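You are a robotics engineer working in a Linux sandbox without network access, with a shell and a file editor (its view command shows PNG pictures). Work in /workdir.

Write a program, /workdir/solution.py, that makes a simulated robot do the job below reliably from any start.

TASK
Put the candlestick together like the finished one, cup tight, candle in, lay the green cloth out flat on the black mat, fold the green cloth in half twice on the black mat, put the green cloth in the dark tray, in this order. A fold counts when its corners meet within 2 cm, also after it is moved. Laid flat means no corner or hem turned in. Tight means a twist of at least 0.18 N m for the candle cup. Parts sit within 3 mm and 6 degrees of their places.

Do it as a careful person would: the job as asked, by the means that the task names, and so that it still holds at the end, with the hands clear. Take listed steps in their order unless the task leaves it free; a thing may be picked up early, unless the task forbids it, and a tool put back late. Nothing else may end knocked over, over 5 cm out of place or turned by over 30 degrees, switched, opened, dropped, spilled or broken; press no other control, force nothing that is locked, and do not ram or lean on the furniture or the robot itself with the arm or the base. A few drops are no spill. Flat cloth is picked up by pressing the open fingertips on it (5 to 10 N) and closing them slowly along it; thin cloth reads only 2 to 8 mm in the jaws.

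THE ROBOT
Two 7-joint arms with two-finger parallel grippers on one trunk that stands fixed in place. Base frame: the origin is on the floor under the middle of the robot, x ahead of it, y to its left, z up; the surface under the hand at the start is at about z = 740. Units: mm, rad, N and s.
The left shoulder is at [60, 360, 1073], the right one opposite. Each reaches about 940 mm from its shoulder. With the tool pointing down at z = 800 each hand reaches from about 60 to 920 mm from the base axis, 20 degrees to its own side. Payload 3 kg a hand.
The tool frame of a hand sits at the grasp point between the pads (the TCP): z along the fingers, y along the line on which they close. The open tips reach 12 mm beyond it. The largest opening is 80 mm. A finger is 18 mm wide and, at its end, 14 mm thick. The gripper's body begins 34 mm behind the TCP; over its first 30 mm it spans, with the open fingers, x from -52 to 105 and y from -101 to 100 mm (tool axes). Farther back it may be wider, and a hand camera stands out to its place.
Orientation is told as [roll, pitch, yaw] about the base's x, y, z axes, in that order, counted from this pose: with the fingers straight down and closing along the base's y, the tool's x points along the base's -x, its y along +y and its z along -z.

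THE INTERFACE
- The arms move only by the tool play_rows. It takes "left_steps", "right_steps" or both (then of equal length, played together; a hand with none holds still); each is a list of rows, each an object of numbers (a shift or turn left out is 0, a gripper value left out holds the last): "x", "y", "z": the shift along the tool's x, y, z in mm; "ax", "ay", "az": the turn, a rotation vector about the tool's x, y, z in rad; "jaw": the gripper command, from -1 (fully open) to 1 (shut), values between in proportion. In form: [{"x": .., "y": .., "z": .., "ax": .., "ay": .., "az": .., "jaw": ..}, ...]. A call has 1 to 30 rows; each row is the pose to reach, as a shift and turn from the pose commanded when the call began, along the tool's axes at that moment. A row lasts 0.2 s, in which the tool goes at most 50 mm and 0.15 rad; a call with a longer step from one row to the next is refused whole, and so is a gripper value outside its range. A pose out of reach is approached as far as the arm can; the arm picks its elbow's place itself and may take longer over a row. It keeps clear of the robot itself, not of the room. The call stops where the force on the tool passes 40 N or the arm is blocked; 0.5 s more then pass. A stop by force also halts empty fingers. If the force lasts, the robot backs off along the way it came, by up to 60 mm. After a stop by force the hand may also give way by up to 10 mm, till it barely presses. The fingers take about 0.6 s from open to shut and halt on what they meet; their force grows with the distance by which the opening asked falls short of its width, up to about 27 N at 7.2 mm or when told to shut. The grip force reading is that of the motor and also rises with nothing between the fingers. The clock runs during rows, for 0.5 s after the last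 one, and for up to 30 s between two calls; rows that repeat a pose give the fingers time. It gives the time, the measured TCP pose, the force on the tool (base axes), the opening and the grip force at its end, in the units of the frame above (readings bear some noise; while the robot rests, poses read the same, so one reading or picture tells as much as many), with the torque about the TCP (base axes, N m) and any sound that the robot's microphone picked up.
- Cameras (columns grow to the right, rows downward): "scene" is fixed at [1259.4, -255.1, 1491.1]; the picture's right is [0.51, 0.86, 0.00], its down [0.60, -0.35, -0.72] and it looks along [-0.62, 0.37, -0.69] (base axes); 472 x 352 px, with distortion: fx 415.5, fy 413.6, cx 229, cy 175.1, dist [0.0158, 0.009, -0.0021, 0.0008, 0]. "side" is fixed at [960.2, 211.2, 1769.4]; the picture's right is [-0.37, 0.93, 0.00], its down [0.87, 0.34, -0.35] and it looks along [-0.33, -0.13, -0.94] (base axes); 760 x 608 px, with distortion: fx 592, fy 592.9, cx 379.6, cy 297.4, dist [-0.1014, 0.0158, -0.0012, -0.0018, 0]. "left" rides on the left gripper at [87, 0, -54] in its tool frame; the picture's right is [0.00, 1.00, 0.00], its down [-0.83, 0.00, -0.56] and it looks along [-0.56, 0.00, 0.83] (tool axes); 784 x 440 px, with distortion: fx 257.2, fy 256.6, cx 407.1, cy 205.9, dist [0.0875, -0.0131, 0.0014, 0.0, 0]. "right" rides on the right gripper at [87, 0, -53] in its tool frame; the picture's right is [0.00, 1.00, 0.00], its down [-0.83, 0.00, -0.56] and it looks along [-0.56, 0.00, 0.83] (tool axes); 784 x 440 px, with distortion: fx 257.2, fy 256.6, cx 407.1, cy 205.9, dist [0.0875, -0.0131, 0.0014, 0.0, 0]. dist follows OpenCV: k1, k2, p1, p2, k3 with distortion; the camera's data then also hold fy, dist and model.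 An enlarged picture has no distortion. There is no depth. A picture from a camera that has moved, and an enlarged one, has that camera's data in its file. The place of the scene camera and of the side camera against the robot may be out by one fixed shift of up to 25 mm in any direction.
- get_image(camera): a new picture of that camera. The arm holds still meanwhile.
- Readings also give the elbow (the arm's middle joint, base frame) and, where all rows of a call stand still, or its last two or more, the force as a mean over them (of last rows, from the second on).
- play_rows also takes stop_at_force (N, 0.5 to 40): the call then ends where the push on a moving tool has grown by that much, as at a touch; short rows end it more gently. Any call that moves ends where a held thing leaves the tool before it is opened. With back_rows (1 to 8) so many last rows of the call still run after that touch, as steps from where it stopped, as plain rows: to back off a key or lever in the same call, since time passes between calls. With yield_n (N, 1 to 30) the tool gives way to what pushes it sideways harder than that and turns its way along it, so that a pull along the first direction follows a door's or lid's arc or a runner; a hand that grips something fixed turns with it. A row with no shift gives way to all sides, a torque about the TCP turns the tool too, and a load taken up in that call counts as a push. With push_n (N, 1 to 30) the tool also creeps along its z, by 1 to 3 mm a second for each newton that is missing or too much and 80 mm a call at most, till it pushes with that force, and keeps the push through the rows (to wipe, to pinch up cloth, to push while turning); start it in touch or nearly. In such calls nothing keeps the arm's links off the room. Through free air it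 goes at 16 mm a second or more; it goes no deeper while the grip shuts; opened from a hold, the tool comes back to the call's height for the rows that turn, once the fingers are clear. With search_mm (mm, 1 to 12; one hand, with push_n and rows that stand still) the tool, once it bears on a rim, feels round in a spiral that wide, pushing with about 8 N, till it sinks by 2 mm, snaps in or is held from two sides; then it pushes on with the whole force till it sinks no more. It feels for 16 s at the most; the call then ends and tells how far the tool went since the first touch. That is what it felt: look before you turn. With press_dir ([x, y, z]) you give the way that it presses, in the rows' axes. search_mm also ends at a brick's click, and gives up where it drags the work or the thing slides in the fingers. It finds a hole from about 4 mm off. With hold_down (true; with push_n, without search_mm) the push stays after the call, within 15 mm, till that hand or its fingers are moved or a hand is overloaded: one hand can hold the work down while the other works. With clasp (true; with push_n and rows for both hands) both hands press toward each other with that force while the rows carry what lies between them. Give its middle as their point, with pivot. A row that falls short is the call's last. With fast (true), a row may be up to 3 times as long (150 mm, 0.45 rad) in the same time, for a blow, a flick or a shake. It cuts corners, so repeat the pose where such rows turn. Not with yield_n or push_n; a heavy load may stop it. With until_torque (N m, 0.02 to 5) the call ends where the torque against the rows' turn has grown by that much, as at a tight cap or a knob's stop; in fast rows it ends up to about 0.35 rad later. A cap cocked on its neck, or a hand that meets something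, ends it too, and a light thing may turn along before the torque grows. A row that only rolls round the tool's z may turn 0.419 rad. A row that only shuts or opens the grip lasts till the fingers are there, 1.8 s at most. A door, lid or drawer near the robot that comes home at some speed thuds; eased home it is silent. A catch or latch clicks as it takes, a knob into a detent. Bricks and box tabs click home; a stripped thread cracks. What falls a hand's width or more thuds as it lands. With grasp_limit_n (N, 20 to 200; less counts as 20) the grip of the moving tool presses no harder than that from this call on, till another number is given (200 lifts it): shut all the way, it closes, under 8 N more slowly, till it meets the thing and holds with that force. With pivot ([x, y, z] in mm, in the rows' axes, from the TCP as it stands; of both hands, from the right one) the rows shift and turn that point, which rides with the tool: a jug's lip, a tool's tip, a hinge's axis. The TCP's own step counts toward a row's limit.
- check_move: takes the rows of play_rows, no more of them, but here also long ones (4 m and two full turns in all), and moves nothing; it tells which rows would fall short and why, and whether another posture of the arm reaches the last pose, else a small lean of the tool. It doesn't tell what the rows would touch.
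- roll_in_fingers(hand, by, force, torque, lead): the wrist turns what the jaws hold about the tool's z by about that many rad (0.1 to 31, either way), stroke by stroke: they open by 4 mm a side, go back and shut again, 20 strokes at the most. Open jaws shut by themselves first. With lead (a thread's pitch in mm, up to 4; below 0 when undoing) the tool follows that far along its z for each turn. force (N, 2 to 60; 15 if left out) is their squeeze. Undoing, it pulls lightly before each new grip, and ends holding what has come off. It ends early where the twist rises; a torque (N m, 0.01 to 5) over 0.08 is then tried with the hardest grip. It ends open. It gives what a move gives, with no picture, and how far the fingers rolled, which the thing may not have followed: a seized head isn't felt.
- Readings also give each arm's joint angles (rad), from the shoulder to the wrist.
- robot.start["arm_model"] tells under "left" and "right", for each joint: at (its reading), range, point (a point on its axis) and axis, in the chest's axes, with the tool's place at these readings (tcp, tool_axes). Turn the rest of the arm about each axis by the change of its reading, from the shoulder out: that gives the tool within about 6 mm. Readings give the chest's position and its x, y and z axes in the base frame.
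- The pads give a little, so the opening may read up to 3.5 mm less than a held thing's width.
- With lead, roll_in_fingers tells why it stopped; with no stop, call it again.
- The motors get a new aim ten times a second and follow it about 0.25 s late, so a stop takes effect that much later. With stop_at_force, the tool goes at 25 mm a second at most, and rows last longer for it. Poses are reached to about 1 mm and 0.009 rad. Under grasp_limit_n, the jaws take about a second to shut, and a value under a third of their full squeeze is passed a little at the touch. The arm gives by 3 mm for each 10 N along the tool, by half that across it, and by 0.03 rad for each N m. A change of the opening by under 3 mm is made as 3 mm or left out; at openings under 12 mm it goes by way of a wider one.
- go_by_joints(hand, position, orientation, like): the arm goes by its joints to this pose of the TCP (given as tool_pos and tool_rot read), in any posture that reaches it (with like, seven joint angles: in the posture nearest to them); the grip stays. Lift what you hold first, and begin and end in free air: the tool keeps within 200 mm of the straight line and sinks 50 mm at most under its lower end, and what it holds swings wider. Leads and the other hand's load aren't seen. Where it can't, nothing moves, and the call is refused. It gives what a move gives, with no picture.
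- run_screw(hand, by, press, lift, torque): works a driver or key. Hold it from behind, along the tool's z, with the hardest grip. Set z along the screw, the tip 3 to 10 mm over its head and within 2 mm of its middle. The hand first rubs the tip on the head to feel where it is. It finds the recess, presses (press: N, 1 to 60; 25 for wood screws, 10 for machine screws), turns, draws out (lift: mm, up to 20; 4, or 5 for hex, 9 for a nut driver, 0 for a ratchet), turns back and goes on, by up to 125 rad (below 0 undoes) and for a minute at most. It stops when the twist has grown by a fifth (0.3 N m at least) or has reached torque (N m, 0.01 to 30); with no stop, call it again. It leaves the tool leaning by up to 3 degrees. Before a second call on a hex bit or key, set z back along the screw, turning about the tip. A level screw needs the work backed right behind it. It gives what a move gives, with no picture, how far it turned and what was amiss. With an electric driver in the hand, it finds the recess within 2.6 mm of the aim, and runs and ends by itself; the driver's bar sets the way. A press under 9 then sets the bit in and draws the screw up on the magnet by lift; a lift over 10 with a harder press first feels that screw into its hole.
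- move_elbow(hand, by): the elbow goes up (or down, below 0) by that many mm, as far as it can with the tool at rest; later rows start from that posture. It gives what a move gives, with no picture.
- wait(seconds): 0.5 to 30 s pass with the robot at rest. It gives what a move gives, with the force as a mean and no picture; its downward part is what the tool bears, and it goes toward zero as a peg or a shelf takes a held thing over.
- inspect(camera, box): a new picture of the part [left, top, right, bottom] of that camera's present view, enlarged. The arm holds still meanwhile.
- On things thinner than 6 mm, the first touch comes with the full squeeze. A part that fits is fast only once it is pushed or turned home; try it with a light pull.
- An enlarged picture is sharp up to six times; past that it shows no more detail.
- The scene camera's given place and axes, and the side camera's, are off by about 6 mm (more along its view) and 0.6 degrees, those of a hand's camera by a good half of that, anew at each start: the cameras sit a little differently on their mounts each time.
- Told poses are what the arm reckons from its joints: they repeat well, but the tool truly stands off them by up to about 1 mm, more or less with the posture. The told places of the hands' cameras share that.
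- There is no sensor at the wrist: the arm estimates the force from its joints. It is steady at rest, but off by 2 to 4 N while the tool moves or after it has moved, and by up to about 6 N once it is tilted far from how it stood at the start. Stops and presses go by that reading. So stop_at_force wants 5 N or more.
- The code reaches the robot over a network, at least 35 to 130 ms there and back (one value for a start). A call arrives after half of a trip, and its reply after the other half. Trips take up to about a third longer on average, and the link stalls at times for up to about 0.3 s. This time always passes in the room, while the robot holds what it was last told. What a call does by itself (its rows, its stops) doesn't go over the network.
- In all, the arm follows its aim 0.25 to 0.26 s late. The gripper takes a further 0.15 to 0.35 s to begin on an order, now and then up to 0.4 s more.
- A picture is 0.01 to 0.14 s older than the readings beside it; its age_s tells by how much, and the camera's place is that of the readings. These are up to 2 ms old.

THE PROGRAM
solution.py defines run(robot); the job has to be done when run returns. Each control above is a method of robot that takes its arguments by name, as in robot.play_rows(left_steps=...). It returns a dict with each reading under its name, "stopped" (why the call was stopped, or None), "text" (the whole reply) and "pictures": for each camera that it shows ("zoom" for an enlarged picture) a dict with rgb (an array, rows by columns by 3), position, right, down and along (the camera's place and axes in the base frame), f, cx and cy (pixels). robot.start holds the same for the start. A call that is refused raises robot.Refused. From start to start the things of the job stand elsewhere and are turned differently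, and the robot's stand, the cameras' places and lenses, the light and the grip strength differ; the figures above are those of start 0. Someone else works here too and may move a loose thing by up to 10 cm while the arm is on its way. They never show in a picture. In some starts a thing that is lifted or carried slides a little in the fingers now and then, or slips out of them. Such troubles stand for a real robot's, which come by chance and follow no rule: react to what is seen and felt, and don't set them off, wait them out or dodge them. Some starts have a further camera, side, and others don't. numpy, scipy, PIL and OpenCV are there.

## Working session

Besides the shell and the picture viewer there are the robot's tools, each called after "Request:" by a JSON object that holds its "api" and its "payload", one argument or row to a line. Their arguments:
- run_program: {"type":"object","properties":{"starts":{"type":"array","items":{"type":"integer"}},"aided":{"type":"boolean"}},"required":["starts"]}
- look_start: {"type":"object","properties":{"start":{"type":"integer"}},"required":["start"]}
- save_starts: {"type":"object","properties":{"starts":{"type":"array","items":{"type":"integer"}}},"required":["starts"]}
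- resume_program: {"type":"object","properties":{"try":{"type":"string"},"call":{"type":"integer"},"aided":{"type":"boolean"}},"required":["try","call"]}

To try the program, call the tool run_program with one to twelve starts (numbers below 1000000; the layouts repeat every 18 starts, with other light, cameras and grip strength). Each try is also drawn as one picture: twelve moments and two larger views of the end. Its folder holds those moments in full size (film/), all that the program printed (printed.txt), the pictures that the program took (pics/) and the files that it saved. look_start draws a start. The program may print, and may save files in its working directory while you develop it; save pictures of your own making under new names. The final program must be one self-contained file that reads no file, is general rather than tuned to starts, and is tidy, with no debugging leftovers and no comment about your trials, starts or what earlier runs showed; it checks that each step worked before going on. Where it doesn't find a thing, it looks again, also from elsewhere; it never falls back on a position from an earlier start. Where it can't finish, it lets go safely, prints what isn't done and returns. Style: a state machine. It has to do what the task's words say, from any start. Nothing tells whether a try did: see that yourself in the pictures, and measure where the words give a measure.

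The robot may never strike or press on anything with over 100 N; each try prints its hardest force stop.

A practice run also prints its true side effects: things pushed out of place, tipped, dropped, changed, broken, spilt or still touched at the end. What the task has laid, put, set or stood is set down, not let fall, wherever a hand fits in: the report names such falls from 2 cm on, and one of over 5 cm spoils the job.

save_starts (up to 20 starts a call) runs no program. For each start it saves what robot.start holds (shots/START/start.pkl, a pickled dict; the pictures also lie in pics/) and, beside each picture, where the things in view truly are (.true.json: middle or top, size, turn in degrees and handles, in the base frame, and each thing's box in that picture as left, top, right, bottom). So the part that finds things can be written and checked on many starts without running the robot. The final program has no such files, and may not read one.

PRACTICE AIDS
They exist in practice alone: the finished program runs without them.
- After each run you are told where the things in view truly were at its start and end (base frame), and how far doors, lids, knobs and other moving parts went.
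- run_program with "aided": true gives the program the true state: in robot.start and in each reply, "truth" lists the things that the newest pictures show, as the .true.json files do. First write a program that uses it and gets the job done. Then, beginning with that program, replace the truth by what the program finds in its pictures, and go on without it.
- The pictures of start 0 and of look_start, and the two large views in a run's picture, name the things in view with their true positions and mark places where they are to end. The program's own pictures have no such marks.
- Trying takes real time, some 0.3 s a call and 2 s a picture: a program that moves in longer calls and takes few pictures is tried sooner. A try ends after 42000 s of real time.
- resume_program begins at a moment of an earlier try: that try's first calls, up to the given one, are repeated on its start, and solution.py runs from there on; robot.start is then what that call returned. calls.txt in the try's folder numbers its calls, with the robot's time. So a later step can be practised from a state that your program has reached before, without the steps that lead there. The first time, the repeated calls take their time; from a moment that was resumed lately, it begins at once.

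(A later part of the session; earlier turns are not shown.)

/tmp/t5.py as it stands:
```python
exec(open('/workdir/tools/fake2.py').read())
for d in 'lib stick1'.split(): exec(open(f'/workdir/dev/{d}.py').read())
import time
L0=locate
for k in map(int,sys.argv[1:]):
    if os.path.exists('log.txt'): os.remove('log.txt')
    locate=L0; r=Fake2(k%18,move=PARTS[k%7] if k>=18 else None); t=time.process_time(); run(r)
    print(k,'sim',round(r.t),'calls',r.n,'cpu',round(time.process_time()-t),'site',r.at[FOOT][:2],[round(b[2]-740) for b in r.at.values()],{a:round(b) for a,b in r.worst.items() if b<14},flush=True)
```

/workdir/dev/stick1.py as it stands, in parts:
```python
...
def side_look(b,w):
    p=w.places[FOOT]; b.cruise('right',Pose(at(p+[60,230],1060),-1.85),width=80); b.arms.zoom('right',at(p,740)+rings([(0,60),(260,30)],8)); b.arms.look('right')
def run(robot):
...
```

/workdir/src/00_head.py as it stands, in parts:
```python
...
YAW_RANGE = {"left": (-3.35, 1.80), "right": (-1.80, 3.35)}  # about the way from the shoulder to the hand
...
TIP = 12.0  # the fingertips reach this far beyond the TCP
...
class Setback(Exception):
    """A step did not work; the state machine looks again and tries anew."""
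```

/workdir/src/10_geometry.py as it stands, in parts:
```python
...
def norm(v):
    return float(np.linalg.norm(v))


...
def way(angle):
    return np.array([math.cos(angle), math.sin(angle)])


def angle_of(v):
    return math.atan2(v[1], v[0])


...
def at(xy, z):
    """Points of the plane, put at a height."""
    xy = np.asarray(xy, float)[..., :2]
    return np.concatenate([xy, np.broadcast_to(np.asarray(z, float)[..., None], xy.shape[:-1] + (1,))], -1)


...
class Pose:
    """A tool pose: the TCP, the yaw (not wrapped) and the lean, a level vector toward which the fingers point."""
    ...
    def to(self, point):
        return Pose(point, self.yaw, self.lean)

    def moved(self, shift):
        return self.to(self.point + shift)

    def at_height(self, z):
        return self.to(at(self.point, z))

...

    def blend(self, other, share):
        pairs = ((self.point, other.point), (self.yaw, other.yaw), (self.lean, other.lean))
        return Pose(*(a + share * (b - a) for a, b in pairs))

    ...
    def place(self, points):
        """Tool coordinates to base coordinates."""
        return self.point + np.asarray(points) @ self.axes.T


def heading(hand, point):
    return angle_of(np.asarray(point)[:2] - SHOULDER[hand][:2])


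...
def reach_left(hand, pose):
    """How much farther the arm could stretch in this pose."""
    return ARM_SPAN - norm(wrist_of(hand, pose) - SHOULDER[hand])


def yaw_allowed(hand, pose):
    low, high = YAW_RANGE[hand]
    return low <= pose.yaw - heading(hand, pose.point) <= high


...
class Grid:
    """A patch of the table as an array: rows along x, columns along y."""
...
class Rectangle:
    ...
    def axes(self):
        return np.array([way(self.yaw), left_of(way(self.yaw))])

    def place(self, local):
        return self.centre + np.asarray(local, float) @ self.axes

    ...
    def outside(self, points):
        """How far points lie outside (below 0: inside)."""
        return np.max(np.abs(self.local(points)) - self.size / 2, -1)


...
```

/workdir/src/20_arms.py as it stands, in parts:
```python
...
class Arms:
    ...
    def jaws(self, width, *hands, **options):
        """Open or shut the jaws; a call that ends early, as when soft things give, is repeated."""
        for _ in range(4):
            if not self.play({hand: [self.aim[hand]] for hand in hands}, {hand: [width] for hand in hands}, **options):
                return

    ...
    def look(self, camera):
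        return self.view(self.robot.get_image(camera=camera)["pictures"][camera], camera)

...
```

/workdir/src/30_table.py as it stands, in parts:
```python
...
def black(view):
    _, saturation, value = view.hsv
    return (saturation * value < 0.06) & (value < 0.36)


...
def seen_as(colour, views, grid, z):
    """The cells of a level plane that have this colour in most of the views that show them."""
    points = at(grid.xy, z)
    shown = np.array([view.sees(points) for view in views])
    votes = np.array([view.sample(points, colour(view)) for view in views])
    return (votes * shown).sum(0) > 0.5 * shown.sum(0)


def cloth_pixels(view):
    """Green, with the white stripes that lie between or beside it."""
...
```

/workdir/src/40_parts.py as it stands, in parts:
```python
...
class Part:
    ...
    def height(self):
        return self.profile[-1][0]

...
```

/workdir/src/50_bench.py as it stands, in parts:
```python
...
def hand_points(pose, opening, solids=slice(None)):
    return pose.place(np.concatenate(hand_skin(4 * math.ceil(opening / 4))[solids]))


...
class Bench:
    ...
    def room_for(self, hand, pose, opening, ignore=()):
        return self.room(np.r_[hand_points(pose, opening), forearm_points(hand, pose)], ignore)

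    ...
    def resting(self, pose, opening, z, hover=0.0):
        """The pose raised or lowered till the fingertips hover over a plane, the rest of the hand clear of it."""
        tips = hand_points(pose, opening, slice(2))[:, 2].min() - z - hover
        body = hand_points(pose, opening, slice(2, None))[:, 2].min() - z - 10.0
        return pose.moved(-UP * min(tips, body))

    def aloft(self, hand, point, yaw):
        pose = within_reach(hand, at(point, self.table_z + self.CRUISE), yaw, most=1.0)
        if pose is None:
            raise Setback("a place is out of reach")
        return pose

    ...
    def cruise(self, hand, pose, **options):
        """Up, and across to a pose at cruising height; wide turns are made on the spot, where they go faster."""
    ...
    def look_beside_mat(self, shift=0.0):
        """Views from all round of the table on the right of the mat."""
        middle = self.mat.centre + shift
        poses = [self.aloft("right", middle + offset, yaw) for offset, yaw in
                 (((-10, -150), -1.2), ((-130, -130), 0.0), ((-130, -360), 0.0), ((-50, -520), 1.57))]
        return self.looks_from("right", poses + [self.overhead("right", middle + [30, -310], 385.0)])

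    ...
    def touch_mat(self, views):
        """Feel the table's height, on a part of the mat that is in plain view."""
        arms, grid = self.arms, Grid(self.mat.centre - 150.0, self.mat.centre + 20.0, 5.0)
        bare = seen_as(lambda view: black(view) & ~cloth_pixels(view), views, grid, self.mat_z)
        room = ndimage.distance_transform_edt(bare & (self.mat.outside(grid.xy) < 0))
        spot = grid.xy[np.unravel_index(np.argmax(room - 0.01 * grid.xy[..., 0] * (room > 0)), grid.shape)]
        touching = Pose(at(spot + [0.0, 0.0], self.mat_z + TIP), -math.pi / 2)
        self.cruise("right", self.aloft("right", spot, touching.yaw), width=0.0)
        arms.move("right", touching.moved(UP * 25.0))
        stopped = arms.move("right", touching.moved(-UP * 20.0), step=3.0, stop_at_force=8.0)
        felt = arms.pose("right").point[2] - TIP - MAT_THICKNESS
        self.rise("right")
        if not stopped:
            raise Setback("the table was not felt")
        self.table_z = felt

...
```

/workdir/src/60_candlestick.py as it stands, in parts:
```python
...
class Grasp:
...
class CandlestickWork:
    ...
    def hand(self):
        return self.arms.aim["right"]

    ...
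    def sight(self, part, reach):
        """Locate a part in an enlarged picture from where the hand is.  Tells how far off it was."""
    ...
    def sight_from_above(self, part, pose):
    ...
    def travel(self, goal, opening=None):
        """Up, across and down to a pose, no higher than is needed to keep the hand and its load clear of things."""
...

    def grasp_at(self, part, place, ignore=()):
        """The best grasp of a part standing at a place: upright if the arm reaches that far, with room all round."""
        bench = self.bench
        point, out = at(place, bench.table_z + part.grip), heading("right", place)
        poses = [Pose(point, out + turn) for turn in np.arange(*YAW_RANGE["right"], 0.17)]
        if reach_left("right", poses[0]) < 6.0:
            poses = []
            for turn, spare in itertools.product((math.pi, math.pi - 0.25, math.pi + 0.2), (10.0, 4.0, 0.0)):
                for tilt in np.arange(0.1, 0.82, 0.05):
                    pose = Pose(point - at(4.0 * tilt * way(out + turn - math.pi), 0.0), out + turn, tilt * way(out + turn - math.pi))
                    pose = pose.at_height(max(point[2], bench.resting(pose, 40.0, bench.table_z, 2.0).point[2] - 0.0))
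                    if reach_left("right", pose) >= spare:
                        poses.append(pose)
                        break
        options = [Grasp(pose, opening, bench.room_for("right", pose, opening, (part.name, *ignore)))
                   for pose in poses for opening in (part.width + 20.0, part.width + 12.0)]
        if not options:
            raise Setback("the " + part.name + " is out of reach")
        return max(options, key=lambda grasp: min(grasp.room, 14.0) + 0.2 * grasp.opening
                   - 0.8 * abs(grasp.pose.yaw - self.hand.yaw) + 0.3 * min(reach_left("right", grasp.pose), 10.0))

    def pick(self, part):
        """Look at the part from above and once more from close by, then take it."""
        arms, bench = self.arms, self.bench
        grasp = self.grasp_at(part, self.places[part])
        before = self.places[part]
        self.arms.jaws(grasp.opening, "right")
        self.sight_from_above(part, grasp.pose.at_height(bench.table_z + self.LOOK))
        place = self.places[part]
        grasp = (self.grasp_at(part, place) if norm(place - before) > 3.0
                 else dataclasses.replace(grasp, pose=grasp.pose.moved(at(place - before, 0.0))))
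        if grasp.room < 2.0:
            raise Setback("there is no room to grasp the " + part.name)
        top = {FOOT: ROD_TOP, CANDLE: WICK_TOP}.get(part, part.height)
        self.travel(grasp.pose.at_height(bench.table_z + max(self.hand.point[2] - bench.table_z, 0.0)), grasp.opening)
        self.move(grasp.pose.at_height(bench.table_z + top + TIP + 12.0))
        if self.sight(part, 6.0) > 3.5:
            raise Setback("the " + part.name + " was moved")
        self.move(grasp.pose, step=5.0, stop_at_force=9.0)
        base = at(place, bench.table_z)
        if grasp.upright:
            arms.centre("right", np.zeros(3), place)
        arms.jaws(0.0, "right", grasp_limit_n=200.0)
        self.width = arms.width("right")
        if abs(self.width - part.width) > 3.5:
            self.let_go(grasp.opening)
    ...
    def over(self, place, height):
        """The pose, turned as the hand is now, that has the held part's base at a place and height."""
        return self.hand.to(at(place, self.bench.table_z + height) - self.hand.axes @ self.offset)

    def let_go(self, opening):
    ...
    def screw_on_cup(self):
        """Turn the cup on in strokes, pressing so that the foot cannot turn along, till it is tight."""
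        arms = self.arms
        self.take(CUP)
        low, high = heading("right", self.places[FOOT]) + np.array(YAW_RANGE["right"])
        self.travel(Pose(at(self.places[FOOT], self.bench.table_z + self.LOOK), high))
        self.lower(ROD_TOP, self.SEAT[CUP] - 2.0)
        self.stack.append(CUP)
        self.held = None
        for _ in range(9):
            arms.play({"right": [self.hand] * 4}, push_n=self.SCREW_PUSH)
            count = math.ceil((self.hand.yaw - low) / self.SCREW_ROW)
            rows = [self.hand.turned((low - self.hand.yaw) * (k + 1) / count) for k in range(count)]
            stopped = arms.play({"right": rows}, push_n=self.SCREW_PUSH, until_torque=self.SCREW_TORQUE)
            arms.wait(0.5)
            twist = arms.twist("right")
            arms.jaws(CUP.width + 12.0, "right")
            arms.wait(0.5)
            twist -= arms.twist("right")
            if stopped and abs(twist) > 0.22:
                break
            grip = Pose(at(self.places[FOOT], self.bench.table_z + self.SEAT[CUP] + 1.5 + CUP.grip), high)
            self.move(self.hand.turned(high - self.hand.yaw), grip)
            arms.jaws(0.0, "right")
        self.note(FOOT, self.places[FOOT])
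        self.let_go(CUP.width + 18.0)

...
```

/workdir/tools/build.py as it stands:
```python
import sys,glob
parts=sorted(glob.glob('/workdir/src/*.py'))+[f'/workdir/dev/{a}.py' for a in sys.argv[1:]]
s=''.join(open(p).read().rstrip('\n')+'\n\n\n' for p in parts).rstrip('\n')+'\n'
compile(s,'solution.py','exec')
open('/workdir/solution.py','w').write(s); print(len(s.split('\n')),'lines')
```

```bash
cd /workdir && python - <<'E'
s=open('src/50_bench.py').read()
a=s.index('        arms, grid = self.arms, Grid(self.mat.centre - 150.0'); b=s.index('        self.cruise("right", self.aloft("right", spot')
s=s[:a]+'''        arms, grid = self.arms, self.grid
        bare = seen_as(lambda view: black(view) & ~cloth_pixels(view), views, grid, self.mat_z)
        room = grid.cell * ndimage.distance_transform_edt(bare & (self.mat.outside(grid.xy) < 0))
        merit = np.minimum(room, 40.0) - 0.02 * np.linalg.norm(grid.xy - self.mat.place([-140.0, -40.0]), axis=-1)
        spot = grid.xy[np.unravel_index(np.argmax(merit), grid.shape)]
        touching = Pose(at(spot, self.mat_z + TIP), -1.1)
'''+s[b:]
s=s.replace("(((-10, -150), -1.2),","(((-10, -150), -1.2),")
open('src/50_bench.py','w').write(s)
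s=open('dev/stick1.py').read()
s=s.replace("Pose(at(p+[60,230],1060),-1.85)","Pose(at(p+[30,200],1060),-1.45)")
open('dev/stick1.py','w').write(s)
E
mkdir -p /tmp/w2; (cd /tmp/w && timeout 560 python /tmp/t5.py 1 2 3 4 5 6 7 8 9 > o.txt 2>&1) & (cd /tmp/w2 && timeout 560 python /tmp/t5.py 10 11 12 13 14 15 16 17 > o.txt 2>&1); wait; cat /tmp/w/o.txt /tmp/w2/o.txt | grep -v "^t 0" | cut -c1-200 | awk '/reach!/{n++; if(n>2)next} !/reach!/{n=0} {print}'
```

```text
1 sim 248 calls 152 cpu 42 site [ 605.3 -389.7] [0, 28, 54, 104, 120, 131, 146] {'candle': 7}
   reach! right [ 605.1 -390.4  955. ] 3.56 [0. 0.] 253
   reach! right [ 605.1 -390.4  930.5] 3.56 [0. 0.] 257
SETBACK there is no room to grasp the cup
SETBACK there is no room to grasp the cup
SETBACK there is no room to grasp the cup
SETBACK there is no room to grasp the cup
2 sim 295 calls 191 cpu 53 site [ 605.1 -390.4] [0, 28, 54, 104, 120, 0, 0] {}
3 sim 255 calls 164 cpu 45 site [ 605.  -290.2] [0, 28, 54, 104, 120, 131, 146] {'stem': 13}
4 sim 259 calls 164 cpu 40 site [ 605.1 -389.6] [0, 28, 54, 104, 120, 131, 146] {'candle': 9}
 File "/workdir/src/20_arms.py", line 53, in play
    self.reading = self.robot.play_rows(**steps, **options)
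                   ~~~~~~~~~~~~~~~~~~~~^^^^^^^^^^^^^^^^^^^^
  File "<string>", line 16, in g
  File "<string>", line 41, in play_rows
  File "<string>", line 13, in play_rows
AssertionError

5 sim 168 calls 110 cpu 39 site [ 605.1 -390.2] [0, 28, 54, 104, 120, 134, 0] {}
   reach! right [ 615.  -363.6  955. ] 3.62 [0. 0.] 244
   reach! right [ 604.9 -390.3  955. ] 3.62 [0. 0.] 253
6 sim 235 calls 149 cpu 39 site [ 605.  -390.2] [0, 28, 54, 104, 120, 131, 146] {'drip pan': 11}
7 sim 264 calls 164 cpu 41 site [ 605.  -390.2] [0, 28, 54, 104, 120, 131, 146] {'stem': 12, 'cup': 14}
 File "/workdir/src/20_arms.py", line 53, in play
    self.reading = self.robot.play_rows(**steps, **options)
                   ~~~~~~~~~~~~~~~~~~~~^^^^^^^^^^^^^^^^^^^^
  File "<string>", line 16, in g
  File "<string>", line 41, in play_rows
  File "<string>", line 13, in play_rows
AssertionError

8 sim 190 calls 124 cpu 38 site [ 604.8 -390.3] [0, 28, 54, 104, 120, 134, 0] {'box3': 12, 'drip pan': 7, 'cup': 13}
   reach! right [ 617.2 -363.   955. ] 3.62 [0. 0.] 241
   reach! right [ 604.9 -390.3  955. ] 3.62 [0. 0.] 253
9 sim 251 calls 163 cpu 37 site [ 604.9 -390.2] [0, 28, 54, 104, 120, 131, 146] {'drip pan': 12, 'candle': 11}
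10 sim 264 calls 165 cpu 43 site [ 605. -390.] [0, 28, 54, 104, 120, 131, 146] {'candle': 13}
   reach! right [ 605.2 -390.3  955. ] 3.59 [0. 0.] 252
   reach! right [ 605.2 -390.3  930.5] 3.59 [0. 0.] 256
 File "/workdir/src/20_arms.py", line 53, in play
    self.reading = self.robot.play_rows(**steps, **options)
                   ~~~~~~~~~~~~~~~~~~~~^^^^^^^^^^^^^^^^^^^^
  File "<string>", line 16, in g
  File "<string>", line 41, in play_rows
  File "<string>", line 13, in play_rows
AssertionError

11 sim 173 calls 112 cpu 41 site [ 605.2 -390.3] [0, 28, 54, 104, 120, 134, 0] {'cup': 13}
12 sim 248 calls 162 cpu 42 site [ 605.2 -389.8] [0, 28, 54, 104, 120, 131, 146] {'cup': 10}
13 sim 261 calls 165 cpu 39 site [ 605.3 -390.4] [0, 28, 54, 104, 120, 131, 146] {'candle': 11}
 File "/workdir/src/20_arms.py", line 53, in play
    self.reading = self.robot.play_rows(**steps, **options)
                   ~~~~~~~~~~~~~~~~~~~~^^^^^^^^^^^^^^^^^^^^
  File "<string>", line 16, in g
  File "<string>", line 41, in play_rows
  File "<string>", line 13, in play_rows
AssertionError

14 sim 188 calls 125 cpu 39 site [ 605.  -389.8] [0, 28, 54, 104, 120, 134, 0] {'ball': 14, 'candle': 14}
   reach! right [ 605.5 -389.4  955. ] 3.55 [0. 0.] 252
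   reach! right [ 605.5 -389.4  930.5] 3.55 [0. 0.] 256
15 sim 269 calls 167 cpu 40 site [ 605.5 -389.4] [0, 28, 54, 104, 120, 131, 146] {'cup': 13}
16 sim 261 calls 163 cpu 41 site [ 605.  -390.4] [0, 28, 54, 104, 120, 131, 146] {'cup': 10, 'candle': 14}
 File "/workdir/src/20_arms.py", line 53, in play
    self.reading = self.robot.play_rows(**steps, **options)
                   ~~~~~~~~~~~~~~~~~~~~^^^^^^^^^^^^^^^^^^^^
  File "<string>", line 16, in g
  File "<string>", line 41, in play_rows
  File "<string>", line 13, in play_rows
AssertionError

17 sim 181 calls 113 cpu 38 site [ 605.  -390.2] [0, 28, 54, 104, 120, 134, 0] {'candle': 6}
```

```bash
cd /workdir && python - <<'E'
s=open('src/10_geometry.py').read()
s=s.replace('''    def blend(self, other, share):''','''    def swung(self, angle):
        """Turned about the vertical, lean and all."""
        return Pose(self.point, self.yaw + angle, norm(self.lean) * way(angle_of(self.lean) + angle))

    def blend(self, other, share):''')
open('src/10_geometry.py','w').write(s)
s=open('src/60_candlestick.py').read()
a=s.index('    def grasp_at('); b=s.index('    def pick(')
s=s[:a]+'''    def leaning_poses(self, point):
        """For a far part: poses that lean outward as little as may be, with the jaws still closing level."""
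        bench, out = self.bench, heading("right", point)
        for turn, flip in itertools.product((0.0, -0.2, 0.2, -0.45, 0.45), (math.pi, 0.0)):
            ahead = way(out + turn)
            poses = [Pose(point - at(4.0 * tilt * ahead, 0.0), out + turn + flip, tilt * ahead)
                     for tilt in np.arange(0.1, 0.82, 0.05)]
            poses = [pose.at_height(max(point[2], bench.resting(pose, 40.0, bench.table_z, 2.0).point[2], ))
                     for pose in poses]
            poses = [pose for pose in poses if pose.point[2] < point[2] + 5.0 and yaw_allowed("right", pose)]
            best = max(poses, key=lambda pose: min(reach_left("right", pose), 10.0) - norm(pose.lean), default=None)
            if best and reach_left("right", best) >= 0.0:
                yield best

    def grasp_at(self, part, place, ignore=()):
        """The best grasp of a part standing at a place: upright if the arm reaches that far, with room all round."""
        point = at(place, self.bench.table_z + part.grip)
        poses = [Pose(point, heading("right", place) + turn) for turn in np.arange(*YAW_RANGE["right"], 0.17)]
        if reach_left("right", poses[0]) < 6.0:
            poses = list(self.leaning_poses(point))
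        options = [Grasp(pose, opening, self.bench.room_for("right", pose, opening, (part.name, *ignore)))
                   for pose in poses for opening in (part.width + 20.0, part.width + 12.0)]
        if not options:
            raise Setback("the " + part.name + " is out of reach")
        return max(options, key=lambda grasp: min(grasp.room, 14.0) + 0.2 * grasp.opening + 6.0 * min(grasp.pose.axes[2, 0], 0.0)
                   - 0.8 * grasp.upright * abs(grasp.pose.yaw - self.hand.yaw) + 0.3 * min(reach_left("right", grasp.pose), 10.0))

'''+s[b:]
s=s.replace('''        self.sight_from_above(part, grasp.pose.at_height(bench.table_z + self.LOOK))
''','''        back = at(140.0 * grasp.pose.lean * (grasp.pose.axes[2, 0] < 0), 0.0)
        self.sight_from_above(part, grasp.pose.at_height(bench.table_z + self.LOOK).moved(-back))
''')
s=s.replace('''        self.travel(grasp.pose.at_height(bench.table_z + max(self.hand.point[2] - bench.table_z, 0.0)), grasp.opening)
''','''        self.travel(grasp.pose.at_height(self.hand.point[2]), grasp.opening)
''')
s=s.replace('''        if self.sight(part, 6.0) > 3.5:
            raise Setback("the " + part.name + " was moved")''','''        if self.sight(part, 8.0) > 4.5:
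            raise Setback("the " + part.name + " was moved")''')
s=s.replace('''        """The pose, turned as the hand is now, that has the held part's base at a place and height."""
        return self.hand.to(at(place, self.bench.table_z + height) - self.hand.axes @ self.offset)
''','''        """The pose, turned as the hand is now if the wrist allows, that has the held part's base at a place and height."""
        low, high = heading("right", place) + np.array(YAW_RANGE["right"])
        pose = self.hand.swung(np.clip(self.hand.yaw, low - 0.05, high + 0.05) - self.hand.yaw)
        return pose.to(at(place, self.bench.table_z + height) - pose.axes @ self.offset)
''')
s=s.replace("count = math.ceil((self.hand.yaw - low) / self.SCREW_ROW)","count = min(30, math.ceil((self.hand.yaw - low) / self.SCREW_ROW))")
s=s.replace('''        self.arms.jaws(grasp.opening, "right")
        back''','''        arms.jaws(grasp.opening, "right")
        back''')
open('src/60_candlestick.py','w').write(s)
s=open('src/50_bench.py').read()
s=s.replace("body = hand_points(pose, opening, slice(2, None))[:, 2].min() - z - 10.0","body = hand_points(pose, opening, slice(2, None))[:, 2].min() - z - 8.0")
open('src/50_bench.py','w').write(s)
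E
(cd /tmp/w && timeout 560 python /tmp/t5.py 2 6 9 17 19 21 > o.txt 2>&1) & (cd /tmp/w2 && timeout 560 python /tmp/t5.py 11 14 22 23 24 > o.txt 2>&1); wait; cat /tmp/w/o.txt /tmp/w2/o.txt | grep -v "^t 0" | cut -c1-200 | awk '/reach!/{n++; if(n>2)next} !/reach!/{n=0} {print}'
```

```text
2 sim 285 calls 177 cpu 38 site [ 605.1 -390.4] [0, 28, 54, 104, 120, 131, 146] {'box3': 0, 'drip pan': 12}
6 sim 236 calls 150 cpu 37 site [ 605.  -390.2] [0, 28, 54, 104, 120, 131, 146] {'ball': 11, 'candle': 14}
9 sim 256 calls 165 cpu 37 site [ 604.9 -390.2] [0, 28, 54, 104, 120, 131, 146] {'candle': 11}
17 sim 254 calls 151 cpu 37 site [ 605.  -390.2] [0, 28, 54, 104, 120, 131, 146] {'candle': 6}
SETBACK the cup is not where it was
SETBACK there is no room to grasp the cup
SETBACK there is no room to grasp the cup
SETBACK there is no room to grasp the cup
19 sim 277 calls 175 cpu 47 site [ 605.3 -389.7] [0, 28, 54, 104, 120, 0, 0] {'drip pan': 14}
SETBACK the foot is not where it was
21 sim 270 calls 172 cpu 43 site [ 605.3 -290. ] [0, 28, 54, 104, 120, 131, 146] {'ball': 14, 'cup': 13, 'candle': 12}
11 sim 245 calls 150 cpu 37 site [ 605.2 -390.3] [0, 28, 54, 104, 120, 131, 146] {'cup': 11}
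14 sim 267 calls 164 cpu 38 site [ 605.  -389.8] [0, 28, 54, 104, 120, 131, 146] {'ball': 14}
SETBACK the ball is not where it was
22 sim 278 calls 173 cpu 41 site [ 605.1 -389.6] [0, 28, 54, 104, 120, 131, 146] {'drip pan': 12}
SETBACK the stem is not where it was
23 sim 278 calls 170 cpu 42 site [ 605.1 -390.2] [0, 28, 54, 104, 120, 131, 146] {}
SETBACK the collar is not where it was
24 sim 252 calls 159 cpu 41 site [ 605.  -390.2] [0, 28, 54, 104, 120, 131, 146] {'cup': 9}
```

```bash
cd /workdir && python - <<'E'
s=open('src/60_candlestick.py').read()
s=s.replace('''        back = at(140.0 * grasp.pose.lean * (grasp.pose.axes[2, 0] < 0), 0.0)
        self.sight_from_above(part, grasp.pose.at_height(bench.table_z + self.LOOK).moved(-back))
''','''        look = grasp.pose.at_height(bench.table_z + (self.LOOK if grasp.upright else bench.CRUISE))
        self.sight_from_above(part, look.moved(at(-250.0 * look.lean * (look.axes[2, 0] < 0), 0.0)))
''')
s=s.replace("2.0).point[2], ))","2.0).point[2]))")
open('src/60_candlestick.py','w').write(s)
s=open('src/50_bench.py').read()
s=s.replace("((-50, -520), 1.57)","((-90, -650), 1.4)")
open('src/50_bench.py','w').write(s)
E
(cd /tmp/w && timeout 560 python /tmp/t5.py 2 > o.txt 2>&1) & (cd /tmp/w2 && timeout 560 python /tmp/t5.py 19 7 > o.txt 2>&1); wait; cat /tmp/w/o.txt /tmp/w2/o.txt | grep -v "^t 0" | cut -c1-200 | awk '/reach!/{n++; if(n>2)next} !/reach!/{n=0} {print}'; grep "< pick" /tmp/w/log.txt | cut -c1-150; python tools/build.py lib stick1
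```

```text
2 sim 286 calls 178 cpu 39 site [ 605.  -390.3] [0, 28, 54, 104, 120, 131, 146] {'box3': 13, 'stem': 12, 'drip pan': 12}
SETBACK the cup is not where it was
SETBACK there is no room to grasp the cup
SETBACK there is no room to grasp the cup
SETBACK there is no room to grasp the cup
19 sim 280 calls 175 cpu 45 site [ 605.1 -390. ] [0, 28, 54, 104, 120, 0, 0] {'drip pan': 14}
7 sim 266 calls 164 cpu 32 site [ 605. -390.] [0, 28, 54, 104, 120, 131, 146] {'stem': 12, 'cup': 14}
< pick t=0.0 (array([ 761. , -152.7,  862. ]), 1.55, array([0., 0.]), 26.0, 30.0, 'w', 6.0, 'off', array([  0.,  -0., 122.]))  
< pick t=0.0 (array([ 630. , -134.9,  757. ]), -1.42, array([0., 0.]), 55.0, 30.0, 'w', 35.0, 'off', array([-0., -0., 17.]))  
< pick t=0.0 (array([ 751. , -244.9,  787. ]), -1.13, array([0., 0.]), 43.5, 17.0, 'w', 23.5, 'off', array([-0., -0., 47.]))  
< pick t=0.0 (array([ 900.2, -137.3,  757.6]), 2.95, array([ 0.7, -0.1]), 48.5, 17.3, 'w', 28.5, 'off', array([-9.2, -0. , 15.3]))  
< pick t=0.0 (array([ 735.1, -180.1,  755. ]), 2.88, array([0., 0.]), 48.5, 25.9, 'w', 28.5, 'off', array([ 0.,  0., 15.]))  
< pick t=0.0 (array([ 645.2, -265. ,  756. ]), 3.29, array([0., 0.]), 72.5, 15.0, 'w', 52.5, 'off', array([ 0.,  0., 16.]))  
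< pick t=0.0 (array([ 841.1, -257. ,  820. ]), 2.75, array([0., 0.]), 41.0, 15.0, 'w', 21.0, 'off', array([ 0.,  0., 80.]))  
< pick t=0.0 (array([ 917.5, -277.7,  768. ]), 0.3, array([0.5, 0.1]), 49.0, 15.0, 'w', 29.0, 'off', array([11.7,  0. , 25.5]))  
< pick t=0.0 (array([ 690.4, -240. ,  768. ]), 0.26, array([0., 0.]), 49.0, 15.0, 'w', 29.0, 'off', array([ 0.,  0., 28.]))  
< pick t=0.0 (array([ 754.7, -269.9,  820. ]), -0.31, array([0., 0.]), 41.0, 30.0, 'w', 21.0, 'off', array([ 0.,  0., 80.]))  
1929 lines
```

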